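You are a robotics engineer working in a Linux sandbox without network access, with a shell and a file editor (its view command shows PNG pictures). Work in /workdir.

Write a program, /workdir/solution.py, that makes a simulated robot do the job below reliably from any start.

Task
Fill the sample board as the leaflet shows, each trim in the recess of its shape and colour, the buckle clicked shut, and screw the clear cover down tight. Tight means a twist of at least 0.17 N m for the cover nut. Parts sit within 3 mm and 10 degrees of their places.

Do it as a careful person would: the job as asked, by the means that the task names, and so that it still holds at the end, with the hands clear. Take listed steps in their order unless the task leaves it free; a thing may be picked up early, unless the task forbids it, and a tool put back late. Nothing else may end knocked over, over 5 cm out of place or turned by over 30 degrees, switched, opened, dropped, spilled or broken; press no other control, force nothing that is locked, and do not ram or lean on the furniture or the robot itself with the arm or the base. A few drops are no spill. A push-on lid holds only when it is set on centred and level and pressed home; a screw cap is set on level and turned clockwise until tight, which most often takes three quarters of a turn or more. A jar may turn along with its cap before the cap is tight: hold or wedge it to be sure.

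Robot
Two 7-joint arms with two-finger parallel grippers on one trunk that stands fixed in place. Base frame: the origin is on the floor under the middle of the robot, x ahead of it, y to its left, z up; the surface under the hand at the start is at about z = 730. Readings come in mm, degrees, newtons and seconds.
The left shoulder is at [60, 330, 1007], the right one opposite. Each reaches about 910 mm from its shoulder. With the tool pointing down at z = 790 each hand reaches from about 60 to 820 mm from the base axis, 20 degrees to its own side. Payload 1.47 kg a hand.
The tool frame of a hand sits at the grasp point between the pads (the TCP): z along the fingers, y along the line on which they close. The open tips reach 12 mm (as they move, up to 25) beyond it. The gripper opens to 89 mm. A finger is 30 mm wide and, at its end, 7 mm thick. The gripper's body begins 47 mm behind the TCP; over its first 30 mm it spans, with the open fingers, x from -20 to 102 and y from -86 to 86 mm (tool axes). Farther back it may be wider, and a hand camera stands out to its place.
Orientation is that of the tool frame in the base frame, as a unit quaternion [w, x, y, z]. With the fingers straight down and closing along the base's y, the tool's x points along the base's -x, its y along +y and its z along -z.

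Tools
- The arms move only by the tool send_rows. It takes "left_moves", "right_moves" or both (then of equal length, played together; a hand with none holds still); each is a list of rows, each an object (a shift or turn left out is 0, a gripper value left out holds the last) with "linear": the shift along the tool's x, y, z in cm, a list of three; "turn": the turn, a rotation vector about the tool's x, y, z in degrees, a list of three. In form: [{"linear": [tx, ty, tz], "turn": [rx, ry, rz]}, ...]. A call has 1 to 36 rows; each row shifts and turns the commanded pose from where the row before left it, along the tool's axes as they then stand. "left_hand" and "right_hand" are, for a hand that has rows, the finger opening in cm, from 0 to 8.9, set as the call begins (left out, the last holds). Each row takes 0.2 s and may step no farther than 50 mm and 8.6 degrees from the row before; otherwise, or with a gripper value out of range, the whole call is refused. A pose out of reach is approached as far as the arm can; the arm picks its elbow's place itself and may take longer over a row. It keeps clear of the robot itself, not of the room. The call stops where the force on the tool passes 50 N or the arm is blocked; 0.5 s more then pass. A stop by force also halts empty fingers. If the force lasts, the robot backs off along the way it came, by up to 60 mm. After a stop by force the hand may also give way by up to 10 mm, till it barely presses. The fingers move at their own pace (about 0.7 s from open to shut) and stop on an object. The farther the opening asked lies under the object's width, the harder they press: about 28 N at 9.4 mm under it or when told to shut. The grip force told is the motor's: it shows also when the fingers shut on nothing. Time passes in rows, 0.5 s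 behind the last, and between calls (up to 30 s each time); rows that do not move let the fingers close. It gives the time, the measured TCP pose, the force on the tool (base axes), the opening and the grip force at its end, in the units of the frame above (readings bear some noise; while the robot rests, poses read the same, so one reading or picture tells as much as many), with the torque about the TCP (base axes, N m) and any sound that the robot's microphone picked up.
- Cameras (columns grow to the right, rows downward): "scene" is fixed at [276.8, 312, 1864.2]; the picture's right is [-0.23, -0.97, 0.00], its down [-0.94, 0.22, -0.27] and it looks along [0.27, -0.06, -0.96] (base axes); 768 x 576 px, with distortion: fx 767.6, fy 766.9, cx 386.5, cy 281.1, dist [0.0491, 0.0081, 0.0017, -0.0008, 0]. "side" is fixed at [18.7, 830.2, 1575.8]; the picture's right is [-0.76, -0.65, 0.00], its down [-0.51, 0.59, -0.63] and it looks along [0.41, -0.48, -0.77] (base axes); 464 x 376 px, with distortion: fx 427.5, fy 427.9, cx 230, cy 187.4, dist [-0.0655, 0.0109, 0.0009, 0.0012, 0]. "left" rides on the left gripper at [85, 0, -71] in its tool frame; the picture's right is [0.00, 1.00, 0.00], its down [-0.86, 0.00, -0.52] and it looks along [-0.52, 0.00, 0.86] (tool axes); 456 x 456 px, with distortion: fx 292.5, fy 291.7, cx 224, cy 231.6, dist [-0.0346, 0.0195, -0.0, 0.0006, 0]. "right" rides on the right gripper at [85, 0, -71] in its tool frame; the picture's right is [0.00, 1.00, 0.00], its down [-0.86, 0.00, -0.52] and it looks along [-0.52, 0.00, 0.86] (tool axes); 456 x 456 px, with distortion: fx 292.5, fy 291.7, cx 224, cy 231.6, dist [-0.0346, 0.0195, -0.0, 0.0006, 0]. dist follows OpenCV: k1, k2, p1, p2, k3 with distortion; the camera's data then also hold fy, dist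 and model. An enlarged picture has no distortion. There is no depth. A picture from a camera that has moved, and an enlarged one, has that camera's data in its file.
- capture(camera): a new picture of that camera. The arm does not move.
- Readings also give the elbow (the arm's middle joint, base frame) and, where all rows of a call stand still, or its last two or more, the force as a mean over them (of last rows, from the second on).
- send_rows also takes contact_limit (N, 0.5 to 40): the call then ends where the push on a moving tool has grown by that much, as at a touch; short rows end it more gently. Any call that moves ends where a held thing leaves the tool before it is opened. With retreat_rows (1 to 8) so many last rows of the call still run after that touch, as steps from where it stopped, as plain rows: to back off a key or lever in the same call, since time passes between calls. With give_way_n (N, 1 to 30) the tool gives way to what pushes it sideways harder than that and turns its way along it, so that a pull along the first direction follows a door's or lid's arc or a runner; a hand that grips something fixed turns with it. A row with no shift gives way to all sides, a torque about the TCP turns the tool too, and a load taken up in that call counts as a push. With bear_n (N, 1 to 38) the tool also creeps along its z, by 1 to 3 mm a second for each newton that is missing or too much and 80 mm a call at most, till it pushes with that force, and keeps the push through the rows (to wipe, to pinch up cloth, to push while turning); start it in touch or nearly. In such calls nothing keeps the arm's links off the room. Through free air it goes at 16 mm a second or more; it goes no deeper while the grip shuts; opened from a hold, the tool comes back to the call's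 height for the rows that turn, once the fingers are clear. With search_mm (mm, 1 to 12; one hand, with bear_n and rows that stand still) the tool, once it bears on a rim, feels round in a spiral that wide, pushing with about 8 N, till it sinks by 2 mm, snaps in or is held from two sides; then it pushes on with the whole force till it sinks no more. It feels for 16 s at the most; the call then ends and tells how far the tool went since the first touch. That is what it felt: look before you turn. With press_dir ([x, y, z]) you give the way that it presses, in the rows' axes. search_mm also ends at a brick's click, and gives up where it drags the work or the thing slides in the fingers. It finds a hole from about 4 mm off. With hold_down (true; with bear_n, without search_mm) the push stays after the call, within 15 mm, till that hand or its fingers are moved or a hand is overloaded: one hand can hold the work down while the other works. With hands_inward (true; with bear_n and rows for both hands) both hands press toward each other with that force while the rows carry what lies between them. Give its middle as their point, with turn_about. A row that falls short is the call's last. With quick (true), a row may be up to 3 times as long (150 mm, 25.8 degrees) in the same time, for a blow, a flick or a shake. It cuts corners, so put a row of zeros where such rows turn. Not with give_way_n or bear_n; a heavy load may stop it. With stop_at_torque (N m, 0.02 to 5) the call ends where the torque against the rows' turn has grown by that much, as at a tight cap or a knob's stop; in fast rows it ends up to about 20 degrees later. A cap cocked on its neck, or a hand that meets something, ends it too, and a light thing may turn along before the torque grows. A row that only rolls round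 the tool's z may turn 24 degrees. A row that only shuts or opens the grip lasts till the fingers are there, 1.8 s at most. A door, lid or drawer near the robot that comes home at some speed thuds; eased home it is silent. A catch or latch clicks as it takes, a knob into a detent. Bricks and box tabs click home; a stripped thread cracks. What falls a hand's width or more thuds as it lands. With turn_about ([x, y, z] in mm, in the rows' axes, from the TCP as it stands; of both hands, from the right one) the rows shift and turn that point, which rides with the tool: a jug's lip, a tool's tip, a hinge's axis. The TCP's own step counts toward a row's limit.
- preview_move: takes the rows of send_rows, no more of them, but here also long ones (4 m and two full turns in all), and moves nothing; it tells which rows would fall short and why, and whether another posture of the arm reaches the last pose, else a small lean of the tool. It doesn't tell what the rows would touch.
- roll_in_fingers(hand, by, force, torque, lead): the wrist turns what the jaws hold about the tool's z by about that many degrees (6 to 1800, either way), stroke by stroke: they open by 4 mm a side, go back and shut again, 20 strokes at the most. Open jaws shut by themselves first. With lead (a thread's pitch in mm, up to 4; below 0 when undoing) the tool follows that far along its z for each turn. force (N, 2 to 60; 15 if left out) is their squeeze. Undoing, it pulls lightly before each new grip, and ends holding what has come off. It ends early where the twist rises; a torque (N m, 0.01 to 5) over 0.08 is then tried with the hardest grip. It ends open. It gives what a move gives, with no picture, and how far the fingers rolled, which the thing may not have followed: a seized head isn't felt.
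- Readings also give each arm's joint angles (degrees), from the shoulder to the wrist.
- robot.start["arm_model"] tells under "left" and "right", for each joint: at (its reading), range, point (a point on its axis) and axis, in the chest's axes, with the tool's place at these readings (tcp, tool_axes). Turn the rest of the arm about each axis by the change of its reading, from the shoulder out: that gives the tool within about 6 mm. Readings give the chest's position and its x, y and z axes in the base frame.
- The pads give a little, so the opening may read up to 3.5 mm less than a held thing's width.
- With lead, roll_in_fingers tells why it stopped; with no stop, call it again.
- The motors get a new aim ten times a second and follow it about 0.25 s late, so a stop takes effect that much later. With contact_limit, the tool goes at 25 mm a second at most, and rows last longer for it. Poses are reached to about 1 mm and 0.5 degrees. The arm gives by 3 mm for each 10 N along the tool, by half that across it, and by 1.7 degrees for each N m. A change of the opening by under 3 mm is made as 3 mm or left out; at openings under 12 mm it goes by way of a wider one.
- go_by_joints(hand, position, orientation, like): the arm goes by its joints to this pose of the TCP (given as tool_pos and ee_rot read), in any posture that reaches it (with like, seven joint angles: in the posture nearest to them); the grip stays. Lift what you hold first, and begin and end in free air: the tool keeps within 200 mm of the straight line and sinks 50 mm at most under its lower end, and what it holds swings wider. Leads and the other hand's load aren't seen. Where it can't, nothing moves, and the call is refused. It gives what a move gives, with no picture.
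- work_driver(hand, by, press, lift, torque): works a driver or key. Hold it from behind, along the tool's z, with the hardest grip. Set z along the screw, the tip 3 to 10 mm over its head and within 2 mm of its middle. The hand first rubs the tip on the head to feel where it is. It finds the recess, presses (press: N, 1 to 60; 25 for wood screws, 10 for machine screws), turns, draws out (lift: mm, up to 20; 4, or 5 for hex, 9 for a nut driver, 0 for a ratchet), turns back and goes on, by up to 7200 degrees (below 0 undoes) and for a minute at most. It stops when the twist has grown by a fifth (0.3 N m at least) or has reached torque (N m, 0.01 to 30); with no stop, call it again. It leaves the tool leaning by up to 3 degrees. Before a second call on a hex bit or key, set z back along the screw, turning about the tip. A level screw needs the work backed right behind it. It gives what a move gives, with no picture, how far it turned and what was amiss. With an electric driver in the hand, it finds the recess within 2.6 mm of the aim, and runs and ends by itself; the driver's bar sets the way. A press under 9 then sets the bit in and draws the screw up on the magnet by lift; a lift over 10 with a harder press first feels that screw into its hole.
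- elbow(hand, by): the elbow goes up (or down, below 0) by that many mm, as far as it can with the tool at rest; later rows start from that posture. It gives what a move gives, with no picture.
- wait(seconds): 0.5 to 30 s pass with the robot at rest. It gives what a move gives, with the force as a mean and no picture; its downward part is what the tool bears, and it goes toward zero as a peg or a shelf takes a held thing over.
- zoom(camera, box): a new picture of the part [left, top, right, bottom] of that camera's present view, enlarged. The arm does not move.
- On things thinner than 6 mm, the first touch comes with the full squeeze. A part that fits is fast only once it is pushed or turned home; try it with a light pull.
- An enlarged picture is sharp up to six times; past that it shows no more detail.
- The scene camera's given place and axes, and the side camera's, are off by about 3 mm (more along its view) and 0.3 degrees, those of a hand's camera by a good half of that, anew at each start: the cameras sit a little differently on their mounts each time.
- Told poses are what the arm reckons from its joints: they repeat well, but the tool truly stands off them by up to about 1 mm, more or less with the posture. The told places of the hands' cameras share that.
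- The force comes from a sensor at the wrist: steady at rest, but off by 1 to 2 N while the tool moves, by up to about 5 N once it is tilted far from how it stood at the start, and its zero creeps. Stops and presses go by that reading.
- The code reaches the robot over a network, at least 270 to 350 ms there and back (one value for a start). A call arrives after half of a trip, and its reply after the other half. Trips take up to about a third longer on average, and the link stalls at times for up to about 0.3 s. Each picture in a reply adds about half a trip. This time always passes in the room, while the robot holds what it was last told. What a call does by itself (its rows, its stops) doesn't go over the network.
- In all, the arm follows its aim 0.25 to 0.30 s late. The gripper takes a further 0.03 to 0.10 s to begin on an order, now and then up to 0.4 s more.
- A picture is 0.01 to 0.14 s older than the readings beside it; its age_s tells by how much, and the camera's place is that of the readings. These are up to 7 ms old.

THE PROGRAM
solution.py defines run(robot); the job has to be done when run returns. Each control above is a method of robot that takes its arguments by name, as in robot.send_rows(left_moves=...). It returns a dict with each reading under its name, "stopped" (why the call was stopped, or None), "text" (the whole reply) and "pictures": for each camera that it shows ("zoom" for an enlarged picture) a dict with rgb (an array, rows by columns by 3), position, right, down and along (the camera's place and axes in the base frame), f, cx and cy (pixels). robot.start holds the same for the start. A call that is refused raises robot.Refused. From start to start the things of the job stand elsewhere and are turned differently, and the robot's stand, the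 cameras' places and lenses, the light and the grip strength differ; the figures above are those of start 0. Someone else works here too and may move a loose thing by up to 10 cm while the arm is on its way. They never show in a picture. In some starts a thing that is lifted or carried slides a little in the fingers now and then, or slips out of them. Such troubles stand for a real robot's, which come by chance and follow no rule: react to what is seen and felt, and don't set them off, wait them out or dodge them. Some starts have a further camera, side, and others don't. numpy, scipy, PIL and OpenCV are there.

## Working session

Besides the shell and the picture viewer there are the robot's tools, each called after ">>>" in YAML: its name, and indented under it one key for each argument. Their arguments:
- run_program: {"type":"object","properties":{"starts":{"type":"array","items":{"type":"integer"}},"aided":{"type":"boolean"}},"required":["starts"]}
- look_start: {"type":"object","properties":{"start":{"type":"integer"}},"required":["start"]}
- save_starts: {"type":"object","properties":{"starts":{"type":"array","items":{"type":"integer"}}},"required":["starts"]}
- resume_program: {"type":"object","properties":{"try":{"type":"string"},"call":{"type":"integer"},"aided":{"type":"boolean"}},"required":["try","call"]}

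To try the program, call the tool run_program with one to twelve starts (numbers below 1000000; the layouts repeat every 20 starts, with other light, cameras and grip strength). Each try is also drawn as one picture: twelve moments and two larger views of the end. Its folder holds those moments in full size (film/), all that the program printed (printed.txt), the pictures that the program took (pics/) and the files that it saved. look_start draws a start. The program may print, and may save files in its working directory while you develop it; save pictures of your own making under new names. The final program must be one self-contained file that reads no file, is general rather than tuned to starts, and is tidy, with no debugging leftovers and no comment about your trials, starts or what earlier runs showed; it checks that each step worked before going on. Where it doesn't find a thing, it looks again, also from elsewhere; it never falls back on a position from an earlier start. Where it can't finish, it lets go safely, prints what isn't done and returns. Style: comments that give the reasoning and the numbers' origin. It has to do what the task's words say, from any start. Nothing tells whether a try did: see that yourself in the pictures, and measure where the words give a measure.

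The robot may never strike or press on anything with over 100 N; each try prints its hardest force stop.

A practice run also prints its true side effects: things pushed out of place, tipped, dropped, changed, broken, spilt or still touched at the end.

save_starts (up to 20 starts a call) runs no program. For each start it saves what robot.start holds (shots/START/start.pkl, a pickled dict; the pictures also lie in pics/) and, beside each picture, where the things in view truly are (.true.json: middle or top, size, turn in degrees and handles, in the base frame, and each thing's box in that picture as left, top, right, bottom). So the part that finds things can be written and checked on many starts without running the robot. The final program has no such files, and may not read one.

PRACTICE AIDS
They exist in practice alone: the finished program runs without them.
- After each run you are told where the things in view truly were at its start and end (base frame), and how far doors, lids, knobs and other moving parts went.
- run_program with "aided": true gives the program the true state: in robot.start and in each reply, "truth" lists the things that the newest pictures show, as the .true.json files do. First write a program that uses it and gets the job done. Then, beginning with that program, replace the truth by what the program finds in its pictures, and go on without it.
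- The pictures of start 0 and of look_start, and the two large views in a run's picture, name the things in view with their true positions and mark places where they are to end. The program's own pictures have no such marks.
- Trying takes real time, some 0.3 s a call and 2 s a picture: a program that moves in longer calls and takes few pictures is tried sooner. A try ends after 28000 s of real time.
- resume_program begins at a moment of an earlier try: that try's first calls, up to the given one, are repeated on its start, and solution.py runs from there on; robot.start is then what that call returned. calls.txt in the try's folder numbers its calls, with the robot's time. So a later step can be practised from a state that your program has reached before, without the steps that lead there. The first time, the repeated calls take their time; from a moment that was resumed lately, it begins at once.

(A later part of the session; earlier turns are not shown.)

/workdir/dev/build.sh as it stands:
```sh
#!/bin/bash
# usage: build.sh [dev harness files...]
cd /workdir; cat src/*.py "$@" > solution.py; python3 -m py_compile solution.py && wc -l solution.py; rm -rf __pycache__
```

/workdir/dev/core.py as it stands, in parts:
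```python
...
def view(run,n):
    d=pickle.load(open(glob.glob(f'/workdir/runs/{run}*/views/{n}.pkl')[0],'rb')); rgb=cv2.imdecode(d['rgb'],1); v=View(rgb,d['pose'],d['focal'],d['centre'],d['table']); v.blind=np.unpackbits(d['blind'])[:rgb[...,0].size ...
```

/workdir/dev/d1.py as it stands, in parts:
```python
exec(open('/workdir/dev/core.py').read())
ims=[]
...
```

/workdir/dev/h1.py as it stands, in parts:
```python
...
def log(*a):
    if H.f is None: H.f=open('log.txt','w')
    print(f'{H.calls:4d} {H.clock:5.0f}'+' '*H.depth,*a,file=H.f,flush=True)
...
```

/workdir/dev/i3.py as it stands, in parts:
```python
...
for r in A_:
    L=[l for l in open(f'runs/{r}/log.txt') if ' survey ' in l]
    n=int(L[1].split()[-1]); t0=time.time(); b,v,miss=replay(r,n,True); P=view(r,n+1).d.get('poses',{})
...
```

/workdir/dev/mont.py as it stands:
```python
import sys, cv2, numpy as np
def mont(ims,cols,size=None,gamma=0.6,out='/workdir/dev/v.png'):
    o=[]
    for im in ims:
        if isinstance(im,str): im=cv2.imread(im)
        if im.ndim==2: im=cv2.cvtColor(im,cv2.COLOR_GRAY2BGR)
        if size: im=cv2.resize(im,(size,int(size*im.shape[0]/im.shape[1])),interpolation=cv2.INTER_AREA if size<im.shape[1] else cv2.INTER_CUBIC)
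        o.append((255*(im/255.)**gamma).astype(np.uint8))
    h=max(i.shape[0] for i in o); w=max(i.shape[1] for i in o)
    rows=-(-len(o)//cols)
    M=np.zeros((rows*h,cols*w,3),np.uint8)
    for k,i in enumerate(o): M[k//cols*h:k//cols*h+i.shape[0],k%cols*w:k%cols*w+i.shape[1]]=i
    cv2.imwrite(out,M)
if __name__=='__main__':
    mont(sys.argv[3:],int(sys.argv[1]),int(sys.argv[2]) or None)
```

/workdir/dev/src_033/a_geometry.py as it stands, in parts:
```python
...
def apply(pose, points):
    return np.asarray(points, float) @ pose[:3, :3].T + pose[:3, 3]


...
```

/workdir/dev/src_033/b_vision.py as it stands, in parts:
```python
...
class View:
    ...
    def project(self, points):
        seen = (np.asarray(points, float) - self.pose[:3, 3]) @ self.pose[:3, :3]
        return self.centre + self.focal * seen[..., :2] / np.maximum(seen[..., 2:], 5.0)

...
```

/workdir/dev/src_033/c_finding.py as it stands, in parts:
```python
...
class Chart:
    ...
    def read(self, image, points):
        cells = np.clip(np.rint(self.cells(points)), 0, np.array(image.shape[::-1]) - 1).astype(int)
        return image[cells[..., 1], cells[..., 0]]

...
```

View /workdir/runs/033_start80/film.png

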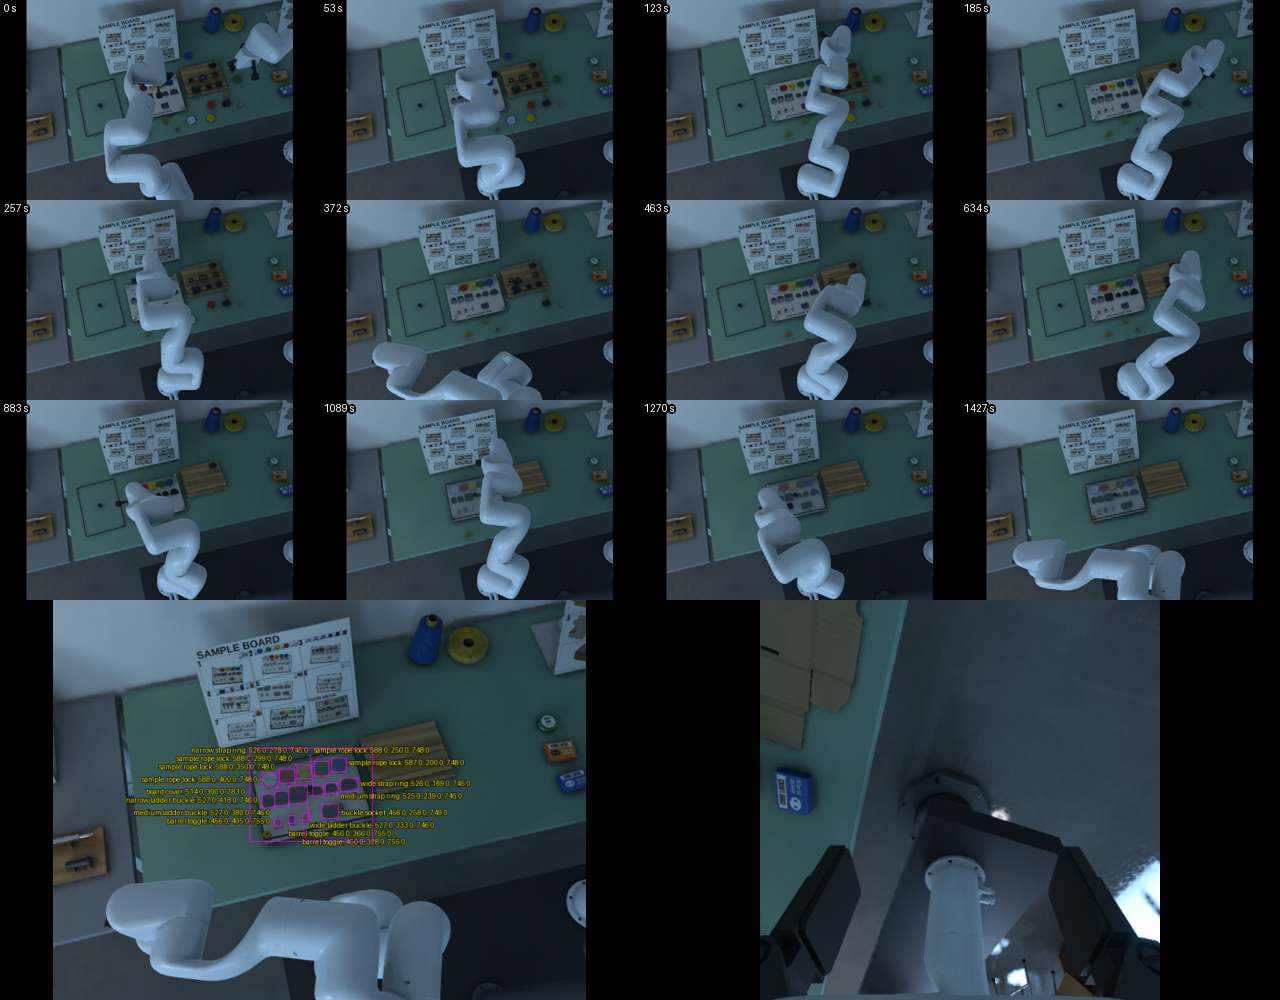

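```bash
cd /workdir && cat > dev/j4.py <<'E'
exec(open('/workdir/dev/core.py').read())
import re
def rect(v,B,z=15):
    xs,ys=np.meshgrid(np.linspace(-150,150,300),np.linspace(108,-108,216))
    uv=v.project(apply(B,np.c_[xs.ravel(),ys.ravel(),np.full(xs.size,z)])).reshape(216,300,2).astype(np.float32)
    im=cv2.remap(v.rgb,uv[...,0],uv[...,1],cv2.INTER_LINEAR).astype(float)
    im=im/np.percentile(im.reshape(-1,3),75,axis=0)*215
    return np.clip(im,0,255).astype(np.uint8)[:,:,::-1]
ims=[]
for s in range(80,100):
    r=f'032_start{s}' if s<92 else f'033_start{s}'
    l=[l for l in open(f'runs/{r}/log.txt') if re.match(r' *\d+ +\d+ board ',l)][0]
    n=int(l.split()[-1]); v=view(r,n); B=view(r,n+1).d['board']
    ims.append(cv2.putText(np.ascontiguousarray(rect(v,B)),str(s),(5,205),0,.6,(0,0,255),2))
cv2.imwrite('dev/v.png',np.vstack([np.hstack(ims[k:k+5]) for k in range(0,20,5)]))
E
python3 dev/j4.py
```

```text
(no output)
```

View /workdir/dev/v.png

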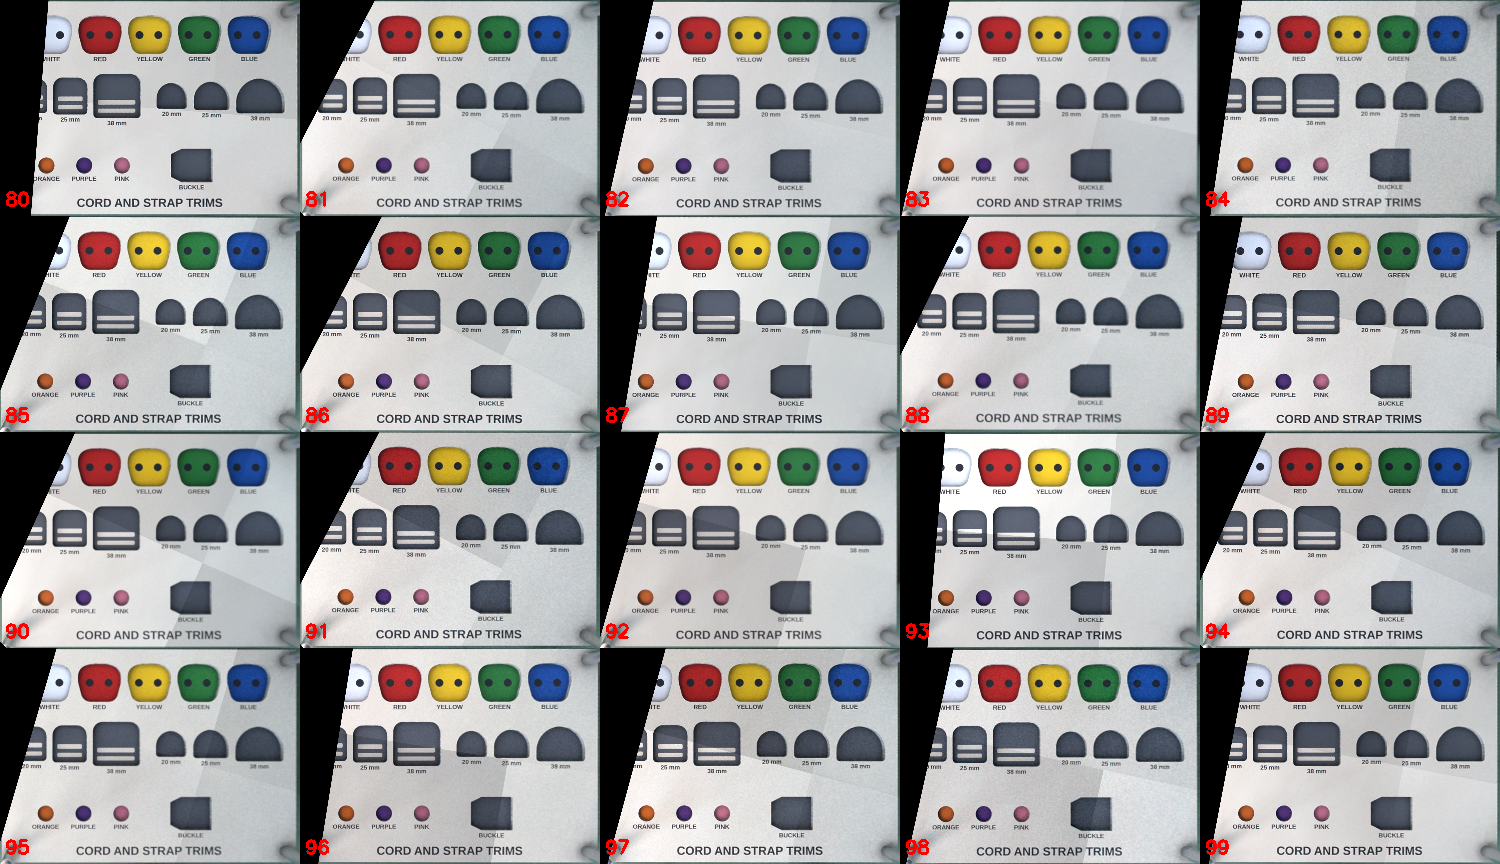

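```bash
cd /workdir && cat src/b_vision.py
```

```text
# ---------------------------------------------------------------- pictures

class View:
    """An undistorted picture and the pose of its camera (x right, y down, z ahead)."""

    def __init__(self, rgb, pose, focal, centre, table=None):
        self.rgb, self.pose, self.focal, self.centre = rgb, pose, focal, np.array(centre, float)
        self.table = table_tone(rgb, otherwise=table)
        self.size = np.array(rgb.shape[1::-1])
        self.blind = np.zeros(rgb.shape[:2], bool)      # where the robot hides the room
        self.slabs = []     # outline and height of what may hide low things behind it

    def project(self, points):
        seen = (np.asarray(points, float) - self.pose[:3, 3]) @ self.pose[:3, :3]
        return self.centre + self.focal * seen[..., :2] / np.maximum(seen[..., 2:], 5.0)

    def on_plane(self, pixels, z):
        """Where the rays through some pixels meet a level plane."""
        flat = (np.asarray(pixels, float) - self.centre) / self.focal
        rays = flat @ self.pose[:3, :2].T + self.pose[:3, 2]
        return self.pose[:3, 3] + rays * (z - self.pose[2, 3]) / np.minimum(rays[..., 2:], -1e-3)

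    def pixel_size(self, points):
        """How many mm a pixel covers at some points."""
        return (np.asarray(points, float) - self.pose[:3, 3]) @ self.pose[:3, 2] / self.focal

    def shows(self, points):
        pixels = np.rint(self.project(points)).astype(int)
        within = ((pixels >= 2) & (pixels < self.size - 2)).all(-1)
        pixels = np.clip(pixels, 0, self.size - 1)
        return within & ~self.blind[pixels[..., 1], pixels[..., 0]]

    def shows_past_slabs(self, points):
        shown, pixels = self.shows(points), self.project(points)
        for outline, top in self.slabs:
            beside = depth_inside(outline, self.on_plane(pixels, top)) < 0
            shown &= beside | (points[:, 2] > top - 2)
        return shown

    def without(self, solids, margin=1.5):
        """The same picture, blind to convex solids and a margin round them."""
        other = copy(self)
        other.smooth, other.blind = self.smooth, self.blind.copy()
        for solid in solids:
            pixels = grown(self.project(solid), margin / max(self.pixel_size(solid[0]), 0.02))
            fill(other.blind.view(np.uint8), pixels)
        return other

    @cached_property
    def smooth(self):
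        return cv2.GaussianBlur(self.rgb.astype(np.float32), (0, 0), 0.9)


def fill(image, pixels, value=1):
    """Paint the convex hull of some points, to a sixteenth of a pixel."""
    corners = np.rint(np.clip(hull(pixels), -2e4, 2e4) * 16).astype(np.int32)
    cv2.fillConvexPoly(image, corners, value, shift=4)


def sample(image, pixels, how=cv2.INTER_LINEAR, border=cv2.BORDER_REPLICATE):
    return cv2.remap(image, pixels.astype(np.float32), None, how, borderMode=border)


def disc(radius):
    return cv2.getStructuringElement(cv2.MORPH_ELLIPSE, (2 * int(round(radius)) + 1,) * 2)


def vertex(before, peak, after):
    """Where a parabola through three samples peaks, from the middle one."""
    return np.clip((before - after) / np.minimum(2 * (before - 2 * peak + after), -1e-9), -1, 1)


def along_loop(loop, pixels, step):
    """Evenly spread points of a closed line, and its normals there in the picture."""
    sides = np.roll(pixels, -1, 0) - pixels
    lengths = norm(sides, axis=1) + 1e-9
    ends = np.cumsum(lengths)
    stations = np.arange(step / 2, ends[-1], step)
    side = np.searchsorted(ends, stations)
    share = (1 - (ends[side] - stations) / lengths[side])[:, None]
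    points = loop[side] * (1 - share) + np.roll(loop, -1, 0)[side] * share
    return points, (sides[:, ::-1] * (1, -1) / lengths[:, None])[side]


def joined(edges):
    return tuple(np.vstack(column) for column in zip(*edges))


def visible_edges(view, shape, pose, spacing=None):
    """Points of a shape's outline and marks as a camera sees them, with their normals."""
    step = (spacing or min(shape.radius / 20, 2.5)) / max(view.pixel_size(pose[:3, 3]), 0.02)
    outlines = []
    for solid in shape.solids:
        pixels = view.project(apply(pose, solid))
        order = hull_order(pixels)
        outlines.append((solid[order], pixels[order]))
    found = []
    for loop, pixels in outlines:
        points, normals = along_loop(loop, pixels, step)
        beyond = view.project(apply(pose, points)) + normals
        outer = np.ones(len(points), bool)
        for _, other in outlines:
            outer &= depth_inside(other, beyond) < 0
        found.append((points[outer], normals[outer]))
    eye = apply(inv(pose), view.pose[:3, 3])
    found += [along_loop(mark, view.project(apply(pose, mark)), step) for mark in shape.marks
              if (eye[2] if mark[0, 2] > 0 else -eye[2]) > 0.3 * norm(eye)]
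    return joined(found)


def proud_edges(view, shape, pose):
    """The edges of a trim that show when its foot is in a recess."""
    points, normals = visible_edges(view, shape, pose)
    proud = points[:, 2] > RECESS_DEPTH - 0.5
    return points[proud], normals[proud]


def recess_edges(view, _, board, rims=RIMS):
    """What bounds the recesses' floors: the rim on the camera's side, the wall's foot opposite."""
    eye, found = apply(inv(board), view.pose[:3, 3]), []
    for rim in rims:
        points, outward = along_loop(rim, rim[:, :2], 1.5)
        points[((eye - points)[:, :2] * outward).sum(1) < 0, 2] -= RECESS_DEPTH
        ahead = points + at_height(outward[:, ::-1] * (-0.1, 0.1), 0)
        sides = view.project(apply(board, ahead)) - view.project(apply(board, points))
        found.append((points, sides[:, ::-1] * (1, -1) / (norm(sides, axis=1)[:, None] + 1e-9)))
    return joined(found)


def nearest_edges(view, pixels, normals, reach):
    """How far along each normal the likeliest edge lies (pixels), and how plain it is (0 to 1)."""
    half = int(np.ceil(1.6 * reach)) + 2
    offsets = np.arange(-half, half + 0.1, 0.5)
    lines = pixels[:, None] + offsets[:, None] * normals[:, None]
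    sideways = (normals[:, ::-1] * (1, -1))[:, None]
    colours = sum(sample(view.smooth, lines + k * sideways) for k in (-1.5, 0, 1.5)) / 3
    slope = norm(colours[:, 2:] - colours[:, :-2], axis=2)
    # Contrast is taken against the brightness, so that edges in shadow count as well.
    # Grain stays under 0.02; from 0.12 on an edge is plain and only nearness decides.
    contrast = (slope / (norm(colours[:, 1:-1], axis=2) + 25))[:, 1:-1]
    peak = (slope[:, 1:-1] >= slope[:, :-2]) & (slope[:, 1:-1] > slope[:, 2:]) & (contrast > 0.02)
    merit = peak * np.minimum(contrast, 0.12) * np.exp(-0.5 * (offsets[2:-2] / reach) ** 2)
    best, rows = merit.argmax(1), np.arange(len(pixels))
    fine = vertex(slope[rows, best], slope[rows, best + 1], slope[rows, best + 2])
    return offsets[best + 2] + fine / 2, np.minimum((peak * contrast)[rows, best] / 0.06, 1)


# The support is the share of a shape's edges that are found.  Shade and like colours hide
# some, so a right fit has 0.6 to 0.9 of them; a wrong one finds up to about half by chance.
Fit = namedtuple("Fit", "pose support")

# How far a fit may move a thing along and about x, y and z, as standard deviations.
ON_FLOOR = (10, 10, 0, 0, 0, 20)
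ANY_WAY = (10, 10, 10, 15, 15, 20)


def refine(views, shape, pose, freedom=ON_FLOOR, reach=2.0, axes=np.eye(3), edges=visible_edges):
    """Move a shape until its edges lie on those in the pictures, looking ever nearer."""
    spread = np.maximum(np.r_[freedom[:3], np.radians(freedom[3:])], 1e-6)
    moved, support = np.zeros(6), 0.0
    for near in np.geomspace(reach, 0.25, 7):
        slopes, misses, slack, plain = [], [], [], []
        middle = apply(pose, shape.middle)
        for view in views:
            points, normals = edges(view, shape, pose)
            points = apply(pose, points)
            shown = view.shows_past_slabs(points)
            if shown.sum() < 8:
                continue
            points, normals = points[shown], normals[shown]
            pixels, size = view.project(points), view.pixel_size(points)
            offsets, strengths = nearest_edges(view, pixels, normals, max(near / size.mean(), 1.2))
            outward = (normals * (pixels - view.centre)).sum(1) / view.focal
            across = np.c_[normals, -outward] @ view.pose[:3, :3].T
            slopes.append(np.c_[across @ axes, np.cross(points - middle, across) @ axes])
            misses.append(offsets * size)
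            slack.append(np.maximum(0.25, 0.9 * size))
            plain.append(strengths)
        if not slopes:
            return Fit(pose, 0.0)
        slopes, misses, slack, plain = map(np.concatenate, (slopes, misses, slack, plain))
        step = np.zeros(6)
        for _ in range(4):
            # Neighbouring points err alike: all together count as 20 readings.
            weights = 20 * plain / len(plain) / (slack / 2.5) ** 2
            astray = 2 * (misses - slopes @ step) / np.maximum(near, slack)
            weights = weights / (1 + astray ** 2)
            step = np.linalg.solve((slopes.T * weights) @ slopes + np.diag(spread ** -2.0),
                                   (slopes.T * weights) @ misses - moved / spread ** 2)
        moved += step
        pose = (shift(*(middle + axes @ step[:3])) @ turn(*np.degrees(axes @ step[3:]))
                @ shift(*-middle) @ pose)
        support = np.mean(plain / (1 + ((misses - slopes @ step) / slack) ** 4))
    return Fit(pose, support)
```

```bash
cd /workdir && cat src/c_finding.py
```

```text
def best_of(fits):
    return max(fits, key=lambda fit: fit.support, default=Fit(None, 0.0))


def plainer(plain, odd):
    """The fit with fewer liberties, unless the other is clearly better."""
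    return odd if odd.support > plain.support + 0.06 else plain


def scan(views, shape, pose, spread, rises=(0,), edges=visible_edges):
    """Shift a shape to where its edges meet most contrast: sideways, and toward the last camera."""
    sight = views[-1].pose[:3, 3] - apply(pose, shape.middle)
    steps = np.linspace(-spread, spread, 9)
    offsets = (box(steps, steps, (0,))[:, None] + np.outer(rises, sight / sight[2])).reshape(-1, 3)
    scores = np.zeros(len(offsets))
    for view in views:
        points, normals = edges(view, shape, pose)
        shown = np.flatnonzero(view.shows(apply(pose, points)))
        shown = shown[::len(shown) // 100 + 1]
        if len(shown):
            points = apply(pose, points[shown])
            pixels = view.project(points + offsets[:, None])
            across = normals[shown] * np.maximum(spread / 5 / view.pixel_size(points), 1)[:, None]
            one, other = sample(view.smooth, pixels + across), sample(view.smooth, pixels - across)
            scores += np.minimum(abs(one - other).sum(2) / ((one + other).sum(2) + 80), 0.1).mean(1)
    return Fit(shift(*offsets[scores.argmax()]) @ pose, scores.max())


def refine_around(views, shape, pose, spread, freedom, reach, edges=visible_edges):
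    """Edges lock on only from near by, so the fit is also begun where a scan suggests."""
    return best_of(refine(views, shape, start, freedom, reach, edges=edges)
                   for start in (pose, scan(views, shape, pose, spread, edges=edges).pose))


# ---------------------------------------------------------------- finding things

# Each paint's log red/green, log green and log blue/green, read off the things' faces.  The
# table's values are subtracted, which takes out the camera's exposure and colour cast.
PAINTS = {"table": (0, -0.1, 0), "wood": (0.5, -0.3, -0.25), "board": (0.3, 0.2, 0.02),
          "white": (0.2, 0.47, 0.17), "black": (0.18, -0.95, 0.18), "red": (1.38, -1.0, 0.12),
          "yellow": (0.43, 0, -1.05), "green": (-0.45, -0.3, -0.39), "blue": (-0.3, -0.5, 0.68),
          "purple": (0.45, -0.8, 0.7), "pink": (0.66, -0.25, 0.27), "orange": (0.81, -0.4, -0.58)}


def tones(rgb):
    logs = np.log(rgb.astype(np.float32) + 4)
    return logs - logs[..., 1:2] * np.float32((1, 0, 1))


def table_tone(rgb, otherwise=None):
    """The table is the one large thing that is mildly green."""
    found = tones(cv2.resize(rgb, (120, 120), interpolation=cv2.INTER_AREA)).reshape(-1, 3)
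    greenish = abs(-(found[:, 0] + found[:, 2]) / 2 - 0.22) < 0.11
    if otherwise is None or greenish.mean() > 0.2:
        return np.median(found[greenish], 0)
    return otherwise


CHART_HEIGHT = 10.0     # overviews are laid flat at the height of most things' tops


def along_sight(view, pose, point, rise):
    """A pose moved toward the camera until a point of it lies so much higher."""
    sight = view.pose[:3, 3] - point
    return shift(*sight * rise / sight[2]) @ pose


class Chart:
    """A grid over the table, with columns along x and rows along y."""

    def __init__(self, middle, half, step=1.0):
        half = np.ceil(np.broadcast_to(half, 2) / step).astype(int)
        self.low, self.step = middle - half * step, step
        self.places = self.low + step * np.dstack(np.meshgrid(*map(np.arange, 2 * half + 1)))

    def cells(self, points):
        return (np.asarray(points)[..., :2] - self.low) / self.step

    def blank(self):
        return np.zeros(self.places.shape[:2], np.float32)

    def points(self, z):
        return np.dstack([self.places, self.blank() + z])

    def draw(self, solids):
        image = self.blank()
        for solid in solids:
            fill(image, self.cells(solid))
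        return image

    def relief(self, solids):
        """How high solids stand over each cell."""
        image = self.blank()
        for solid in sorted(solids, key=lambda solid: solid[:, 2].max()):
            fill(image, self.cells(solid), solid[:, 2].max())
        return image

    def read(self, image, points):
        cells = np.clip(np.rint(self.cells(points)), 0, np.array(image.shape[::-1]) - 1).astype(int)
        return image[cells[..., 1], cells[..., 0]]

    def paints(self, view, z):
        """Where a picture shows each paint, were all at height z, and where it shows anything."""
        points = self.points(z)
        found = tones(sample(view.smooth, view.project(points))) - view.table
        # Shade changes the brightness far more than the hue, so brightness counts a quarter.
        weights, known = np.float32((1, 1 / 16, 1)), np.float32(list(PAINTS.values()))
        nearest = (found @ (known * weights).T - known ** 2 @ weights / 2).argmax(2)
        seen = view.shows(points)
        return {name: seen & (nearest == k) for k, name in enumerate(PAINTS)}, seen


def widen(image, radius):
    """Grow what is high in an image, or shrink it by a negative radius."""
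    work = cv2.dilate if radius > 0 else cv2.erode
    return work(image.astype(np.float32), disc(abs(radius)))


def distance_to(mask):
    return cv2.distanceTransform(np.uint8(~mask), cv2.DIST_L2, 3)


def large_areas(mask):
    """The outlines of a mask's areas of more than 50 square cm, with thin bridges cut."""
    outlines, _ = cv2.findContours(np.uint8(widen(widen(mask, -3), 3)), cv2.RETR_EXTERNAL,
                                   cv2.CHAIN_APPROX_SIMPLE)
    return [outline for outline in outlines if cv2.contourArea(outline) > 5000]


def balanced(inner, outer):
    """A stencil that gives 1 where the inner part is wholly covered and the outer not at all."""
    return inner / inner.sum() - outer / outer.sum()


def correlate(image, stencil):
    return cv2.matchTemplate(np.float32(image), stencil, cv2.TM_CCORR)


def lay_stencil(chart, mask, inner, outer, yaws):
    """Where on the table a large flat thing fits best.  The stencil comes in 1 mm cells."""
    def coarse(image):
        return cv2.blur(image.astype(np.float32), (3, 3))[::3, ::3]

    evidence, stencil, half, found = coarse(mask), 9 * balanced(inner, outer), len(inner) // 2, []
    for yaw in yaws:
        rotation = cv2.getRotationMatrix2D((half, half), -yaw, 1)
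        turned = cv2.warpAffine(stencil, rotation, inner.shape)
        _, score, _, corner = cv2.minMaxLoc(correlate(evidence, coarse(turned)))
        found.append(Fit(level(*chart.low + 3 * np.array(corner) + half, 0, yaw), score))
    return best_of(found)


def find_board(view, chart, paints):
    """A pale slab with its pattern of recesses."""
    stencil = Chart(0, 195)
    slab, recesses = stencil.draw(BOARD.solids), stencil.draw(RIMS)
    rough = lay_stencil(chart, paints["board"] | paints["white"], slab - recesses,
                        widen(slab, 10) - slab + recesses, range(0, 360, 3))
    fit = refine([view], BOARD, rough.pose, ON_FLOOR, 5.0)
    return fit.pose if rough.support > 0.5 and fit.support > 0.5 else None


def find_rack(view, chart, paints):
    """A wooden slab.  Its rails show as light stripes with shade on either side."""
    def stripes(pose):
        def light(aside, z):
            points = apply(pose, box(range(-100, 101, 2), RAILS + aside, (z,)))
            return np.percentile(sample(view.smooth, view.project(points)[None]).sum(2), 75)
        return 2 * light(0, RAIL_TOP) - light(-11, RACK_TOP) - light(11, RACK_TOP)

    slab = Chart(0, 160).draw(RACK.solids)
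    rough = lay_stencil(chart, paints["wood"], slab, widen(slab, 10) - slab, range(0, 180, 3))
    pose = refine([view], RACK, rough.pose, ON_FLOOR, 5.0).pose
    return max(pose, pose @ turn(z=180), key=stripes) if rough.support > 0.45 else None


def find_cover(view, chart, paints, over_board):
    """A thin dark frame round a dark knob."""
    stencil = Chart(0, 195)
    pane = stencil.draw(COVER.solids)
    dark = widen(pane, 1) - widen(pane, -5) + stencil.draw(KNOB.solids)
    rough = lay_stencil(chart, widen(paints["black"], 3), dark, widen(dark, 12) - widen(dark, 6),
                        range(0, 180, 2))
    middle = apply(rough.pose, (0, 0, CHART_HEIGHT))
    top = COVER_THICK + (POST_TOP if over_board(middle) else 0)
    pose = shift(z=CHART_HEIGHT - COVER_THICK) @ rough.pose
    pose = along_sight(view, pose, middle, top - CHART_HEIGHT)
    fit = plainer(*(refine([view], COVER, pose, freedom, 5.0) for freedom in (ON_FLOOR, ANY_WAY)))
    return fit.pose if rough.support > 0.3 and fit.support > 0.4 else None


def match_outline(view, shape, colour, middle, radius, floor, taken=()):
    """Likely poses near a place: the thing's colour just inside its outline and not outside."""
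    z = floor + shape.height / 2
    stencil = Chart(middle, 1.4 * shape.radius + 5)
    chart = Chart(middle, 1.4 * shape.radius + 5 + radius)
    paints, seen = chart.paints(view, z)
    evidence, found = paints[colour] - seen / 2, []
    rim = len(stencil.places) // 2
    barred = chart.draw(taken)[rim:-rim, rim:-rim]
    for rest in shape.rests:
        fits = []
        for yaw in range(0, 360, 360 if shape.round and rest != 90 else 10):
            pose = shape.resting(*middle, floor, yaw, rest)
            body = stencil.draw(view.on_plane(view.project(apply(pose, solid)), z)
                                for solid in shape.solids)
            bands = balanced(body - widen(body, -3), widen(body, 3) - body)
            scores = correlate(evidence, bands)
            if not seen.all():
                # What is hidden counts little against a pose, as long as some of the colour shows.
                scores *= correlate(paints[colour], np.maximum(bands, 0)) > 0.2
                scores /= 0.75 * correlate(seen, abs(bands) / 2) + 0.25
            _, score, _, corner = cv2.minMaxLoc(scores - barred)
            fits.append(Fit(shift(*chart.low + corner - stencil.low) @ pose, score))
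        peaks = [fit for k, fit in enumerate(fits)
                 if fit.support >= max(fits[k - 1].support, fits[(k + 1) % len(fits)].support)]
        found += sorted(peaks, key=lambda fit: -fit.support)[:4]
    return found


def swung(shape, pose, *swing):
    """A thing's pose after a turn about its middle."""
    middle = apply(pose, shape.middle)
    return shift(*middle) @ turn(*swing) @ shift(*-middle) @ pose


def likeliest(fits):
    return [fit for fit in fits if fit.support > max(best_of(fits).support - 0.3, 0.25)]


def confirm(views, shape, rough, freedom, reach=2.0):
    """Refine a likely pose and rate it: edges count most, and overturned things are rare."""
    pose, support = refine(views, shape, rough.pose, freedom, reach)
    shown = max(view.shows_past_slabs(apply(pose, shape.points)).mean() for view in views)
    support *= min(2 * shown, 1)        # a few edges fit almost anything
    return Fit(pose, 0.75 * support + 0.25 * rough.support - 0.04 * (tilt_of(pose) > 45))


def grazing_planes(view, colour, middle, radius):
    """Planes through the camera that touch the patch of colour at a place, as normal and offset."""
    chart, eye = Chart(middle[:2], radius + 35, 0.5), view.pose[:3, 3]
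    paints, _ = chart.paints(view, middle[2])
    mask = paints[colour]
    if colour == "black":
        # Aslant it may shine in any grey, as the board does; and the board's sides are black too.
        pixels, (outline, top) = view.project(chart.points(middle[2])), view.slabs[0]
        foot, rim = (depth_inside(outline, view.on_plane(pixels, z)) for z in (0, top))
        grey = mask | paints["board"] | paints["white"]
        mask = np.where(rim > 1, mask, grey & (np.maximum(foot, rim) < -2))
    _, labels, _, centres = cv2.connectedComponentsWithStats(np.uint8(widen(widen(mask, -2), 2)))
    near = norm(centres - chart.cells(middle), axis=1) * chart.step < radius
    patch = chart.places[near[labels] & (labels > 0)]
    if len(patch) == 0:
        return np.zeros((0, 4))
    outward = arc(1, 0, 345, step=15)
    extents = (patch @ outward.T).max(0)
    normals = np.c_[outward, (extents - outward @ eye[:2]) / (eye[2] - middle[2])]
    return np.c_[normals, normals @ eye] / norm(normals, axis=1, keepdims=True)


def any_attitude(views, shape, colour, middle):
    """Likely poses of a thing that may lie any way: those in which it just fills its outlines."""
    middle = np.maximum(middle, (-np.inf, -np.inf, BOARD_TOP))
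    planes = np.vstack([grazing_planes(view, colour, middle, shape.radius) for view in views])
    if len(planes) < 48:        # it takes two pictures, of 24 planes each
        return []
    # A flat trim looks the same from both faces, so the upper one is taken for its top.
    turns = range(0, 360, 15)
    tilts, spins = (range(0, 181, 10), (0,)) if shape.round else (range(10, 90, 15), turns)
    attitudes = Rotation.from_euler("ZYZ", box(turns, tilts, spins), degrees=True).as_matrix()
    room = np.transpose([plane[3] - (plane[:3] @ attitudes @ shape.points.T).max(1)
                         for plane in planes])
    # Part of an outline may be hidden, so the planes that disagree count less and less.
    normals, agree = planes[:, :3], np.ones_like(room)
    for _ in range(6):
        weighted = normals.T * agree[:, None]
        places = np.linalg.solve(weighted @ normals, weighted @ room[..., None])[..., 0]
        agree = 1 / (1 + ((room - places @ normals.T) / 1.2) ** 2)
    return [Fit(shift(*places[k]) @ turn(*rotation_of(attitudes[k])), 0.5)
            for k in np.argsort(-agree.sum(1))[:30]]


def find_nearby(views, shape, colour, pose):
    """A thing's pose within 14 mm of a guess and 20 mm of its height: level, aslant or on edge."""
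    def placed(rough, *swings):
        scans = (scan(views, shape, swung(shape, rough.pose, *swing), 3, range(-20, 21, 2))
                 for swing in swings)
        return Fit(best_of(scans).pose, rough.support)

    middle, floor = apply(pose, shape.middle), apply(pose, shape.points)[:, 2].min()
    outlines = likeliest(match_outline(views[-1], shape, colour, middle[:2], 14, floor))
    outlines.append(Fit(pose, 0.5))
    likely = [placed(rough, *box((0,), (0,), (0, -3.3, 3.3))) for rough in outlines]
    fit = best_of(confirm(views, shape, rough, (3, 3, 3, 0, 0, 5), 1.0) for rough in likely)
    if fit.support < 0.8:
        fit = plainer(fit, best_of(confirm(views, shape, rough, ANY_WAY) for rough in likely))
    if fit.support < 0.65:
        aslant = [placed(rough, tilt) for rough in outlines for tilt in arc(18, 0, 300, step=60)]
        odd = best_of(confirm(views, shape, rough, ANY_WAY, 3.0)
                      for rough in aslant + any_attitude(views, shape, colour, middle))
        # The plane of a steep thing shows more plainly than its turn in that plane.
        spun = [confirm(views, shape, Fit(odd.pose @ turn(z=spin), 0.5), ANY_WAY, 3.0)
                for spin in range(0, 360, 15)]
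        fit = plainer(fit, best_of(spun + [odd]))
    return fit


def fit_held_part(view, tool, pose, shape, gap):
    """A part's pose in the jaws.  Unless it has slid, it is off only a little, along the pads."""
    def clear_of_the_pads(*seen):
        points, normals = visible_edges(*seen)
        clear = (abs(apply(inv(tool) @ pose, points))[:, :2] * (-1, 1) < (-15, gap / 2 - 1)).any(1)
        return points[clear], normals[clear]

    def fit_from(slides, swivels, freedom, reach):
        starts = (swung(shape, shift(*axes @ slide) @ pose, *swivel * axes[:, 1])
                  for slide, swivel in itertools.product(slides, swivels))
        freedom = (*freedom, 0 if shape.round else 3)
        return best_of(refine([view], shape, start, freedom, reach, axes, clear_of_the_pads)
                       for start in starts)

    axes = tool[:3, :3]
    fit = fit_from(box((0, -1, 1), (0,), (0,)), (0,), (3, 1, 0.05, 0.5, 0.3), 1.0)
    if fit.support < 0.72 or apart(fit.pose, pose) > 1:
        slides = box((0, -3, 3), (0,), (0, 3))
        slid = plainer(fit_from(slides, (0,), (3, 1, 3, 0.5, 0.3), 1.5),
                       fit_from(slides, (-15, -5, 5, 15), (3, 1, 3, 2, 5), 1.5))
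        fit = slid if apart(fit.pose, pose) > 1.5 else plainer(fit, slid)
    return fit


def fit_held_cover(view, tool, pose):
    """The cover's pose in the jaws.  Its round knob may sink, tip and roll between the pads."""
    def in_sight(cover):
        return view.shows(apply(cover, visible_edges(view, COVER, cover)[0])).sum()

    def fit_from(sink, tip, roll):
        start = swung(KNOB, shift(*sink * axes[:, 2]) @ pose, *axes @ (0, tip, roll))
        found, support = refine([view], COVER, start, (1, 0.3, 1, 0.3, 1, 1), 1.5, axes)
        # One side of the frame alone fits many poses, so those that hide the other count less.
        return Fit(found, support * min(1.25 * in_sight(found) / max(in_sight(pose), 1), 1))

    axes = tool[:3, :3]
    fit = fit_from(0, 0, 0)
    if fit.support < 0.65:
        starts = box((0, 3), range(-6, 7, 2), range(-18, 19))
        fit = plainer(fit, best_of(fit_from(*start) for start in starts))
    return fit


def patches(chart, mask):
    """Middle and radius of each patch from half a toggle's size to that of three large trims."""
    _, _, stats, _ = cv2.connectedComponentsWithStats(np.uint8(widen(widen(mask, -1), 1)))
    return [(chart.low + (left + width / 2, top + height / 2), max(width, height) / 2)
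            for left, top, width, height, area in stats[1:]
            if 80 < area < 5000 and max(width, height) < 130]


def cross_hole(views, pose):
    """An upright toggle's pose with y along its cord hole.

    The hole's two mouths are dark spots 44 degrees wide, from 8 to 14 mm up the barrel.
    """
    angles, darkness, weight = np.arange(360), 0, 0.05
    rings = np.stack([at_height(arc(7.5, 0, 359, step=1), z) for z in (6, 10.5, 11, 11.5, 12, 15)])
    for view in views:
        foot = refine([view], TOGGLE, pose, (1, 1, 0, 0, 0, 0), 0.7).pose[:3, 3]
        light = np.log(sample(view.smooth, view.project(rings + foot)).sum(2) + 12)
        facing = np.cos(np.radians(angles - bearing(view.pose[:3, 3] - foot)))
        facing = np.maximum(facing - 0.1, 0) * view.shows(rings[2] + foot)
        darkness = darkness + facing * (np.minimum(light[0], light[-1]) - light[1:-1].mean(0))
        weight = weight + facing
    darkness = darkness.reshape(2, -1).sum(0) / weight.reshape(2, -1).sum(0)
    off = abs(wrap(angles[:180, None] - angles[:180], 180))
    mouth = np.argmax(balanced(off <= 22, (off > 22) & (off <= 40)) @ darkness)
    return pose @ turn(z=mouth - 90 - yaw_of(pose))
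```

```bash
cd /workdir && dev/build.sh && awk 'length>100' solution.py | wc -l; (python3 -m pyflakes solution.py 2>&1 | head); grep -n -i -E "truth|pickle|open\(|trial|start [0-9]|run [0-9]|debug|TODO|log\(" solution.py | cut -c1-120; grep -n "print(" solution.py; sed -n '/def next_carry/,/mere_look(thing)/p' solution.py; tail -8 solution.py; md5sum solution.py; df -h . | tail -1
```

```text
2354 solution.py
0
python3.13: No module named pyflakes
536:    logs = np.log(rgb.astype(np.float32) + 4)
858:        light = np.log(sample(view.smooth, view.project(rings + foot)).sum(2) + 12)
2034:                print(f"Setback with the {thing.name}: {trouble}.")
2042:        print(f"Not done: {undone}." if undone else "The board is filled and its cover is tight.")
2335:                print(f"The {nut.name} binds too early; turning it back.")
    def next_carry(self, thing, goal, seen_closely):
        """The carry that takes a thing to its goal, or else one that prepares for it.

        First what lies on it or astray on the board is moved; if it cannot go directly, it is
        put down where it can be taken better; and failing that, its neighbours make room.
        """
        def distance(other):
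            return norm(other.middle - thing.middle)

        bench = self.bench
        loose = [other for other in bench.known(thing) if other in bench.parts and not other.placed]
        loose.sort(key=distance)
        in_the_way = [other for other in loose if bench.over_board(other.middle)
                      or (other.overlaps(thing) and other.top > thing.top)]
        # Seated trims come last, and only those within a finger's width; a shut buckle stays.
        seated = [trim for trim in bench.trims if trim.placed and trim is not bench.socket
                  and distance(trim) < trim.shape.width / 2 + thing.shape.radius + FINGER_HALF]
        neighbours = [other for other in loose if distance(other) < 80]
        neighbours += sorted(seated, key=lambda trim: distance(trim) - trim.top)
        direct = self.direct(thing, goal) if len(thing.failed) < 3 else ()
        plans = itertools.chain(*map(self.aside, in_the_way), direct, self.aside(thing),
                                *map(self.aside, neighbours if seen_closely else ()))
        return next(plans, None) or self.mere_look(thing)


def run(robot):
    job = Job(robot)
    try:
        job.work()
    finally:
        job.finish()
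ff9f322a9d034ff5915cfb8d5e4508e8  solution.py
/dev/vda        252G  9.4G   72G  12% /
```

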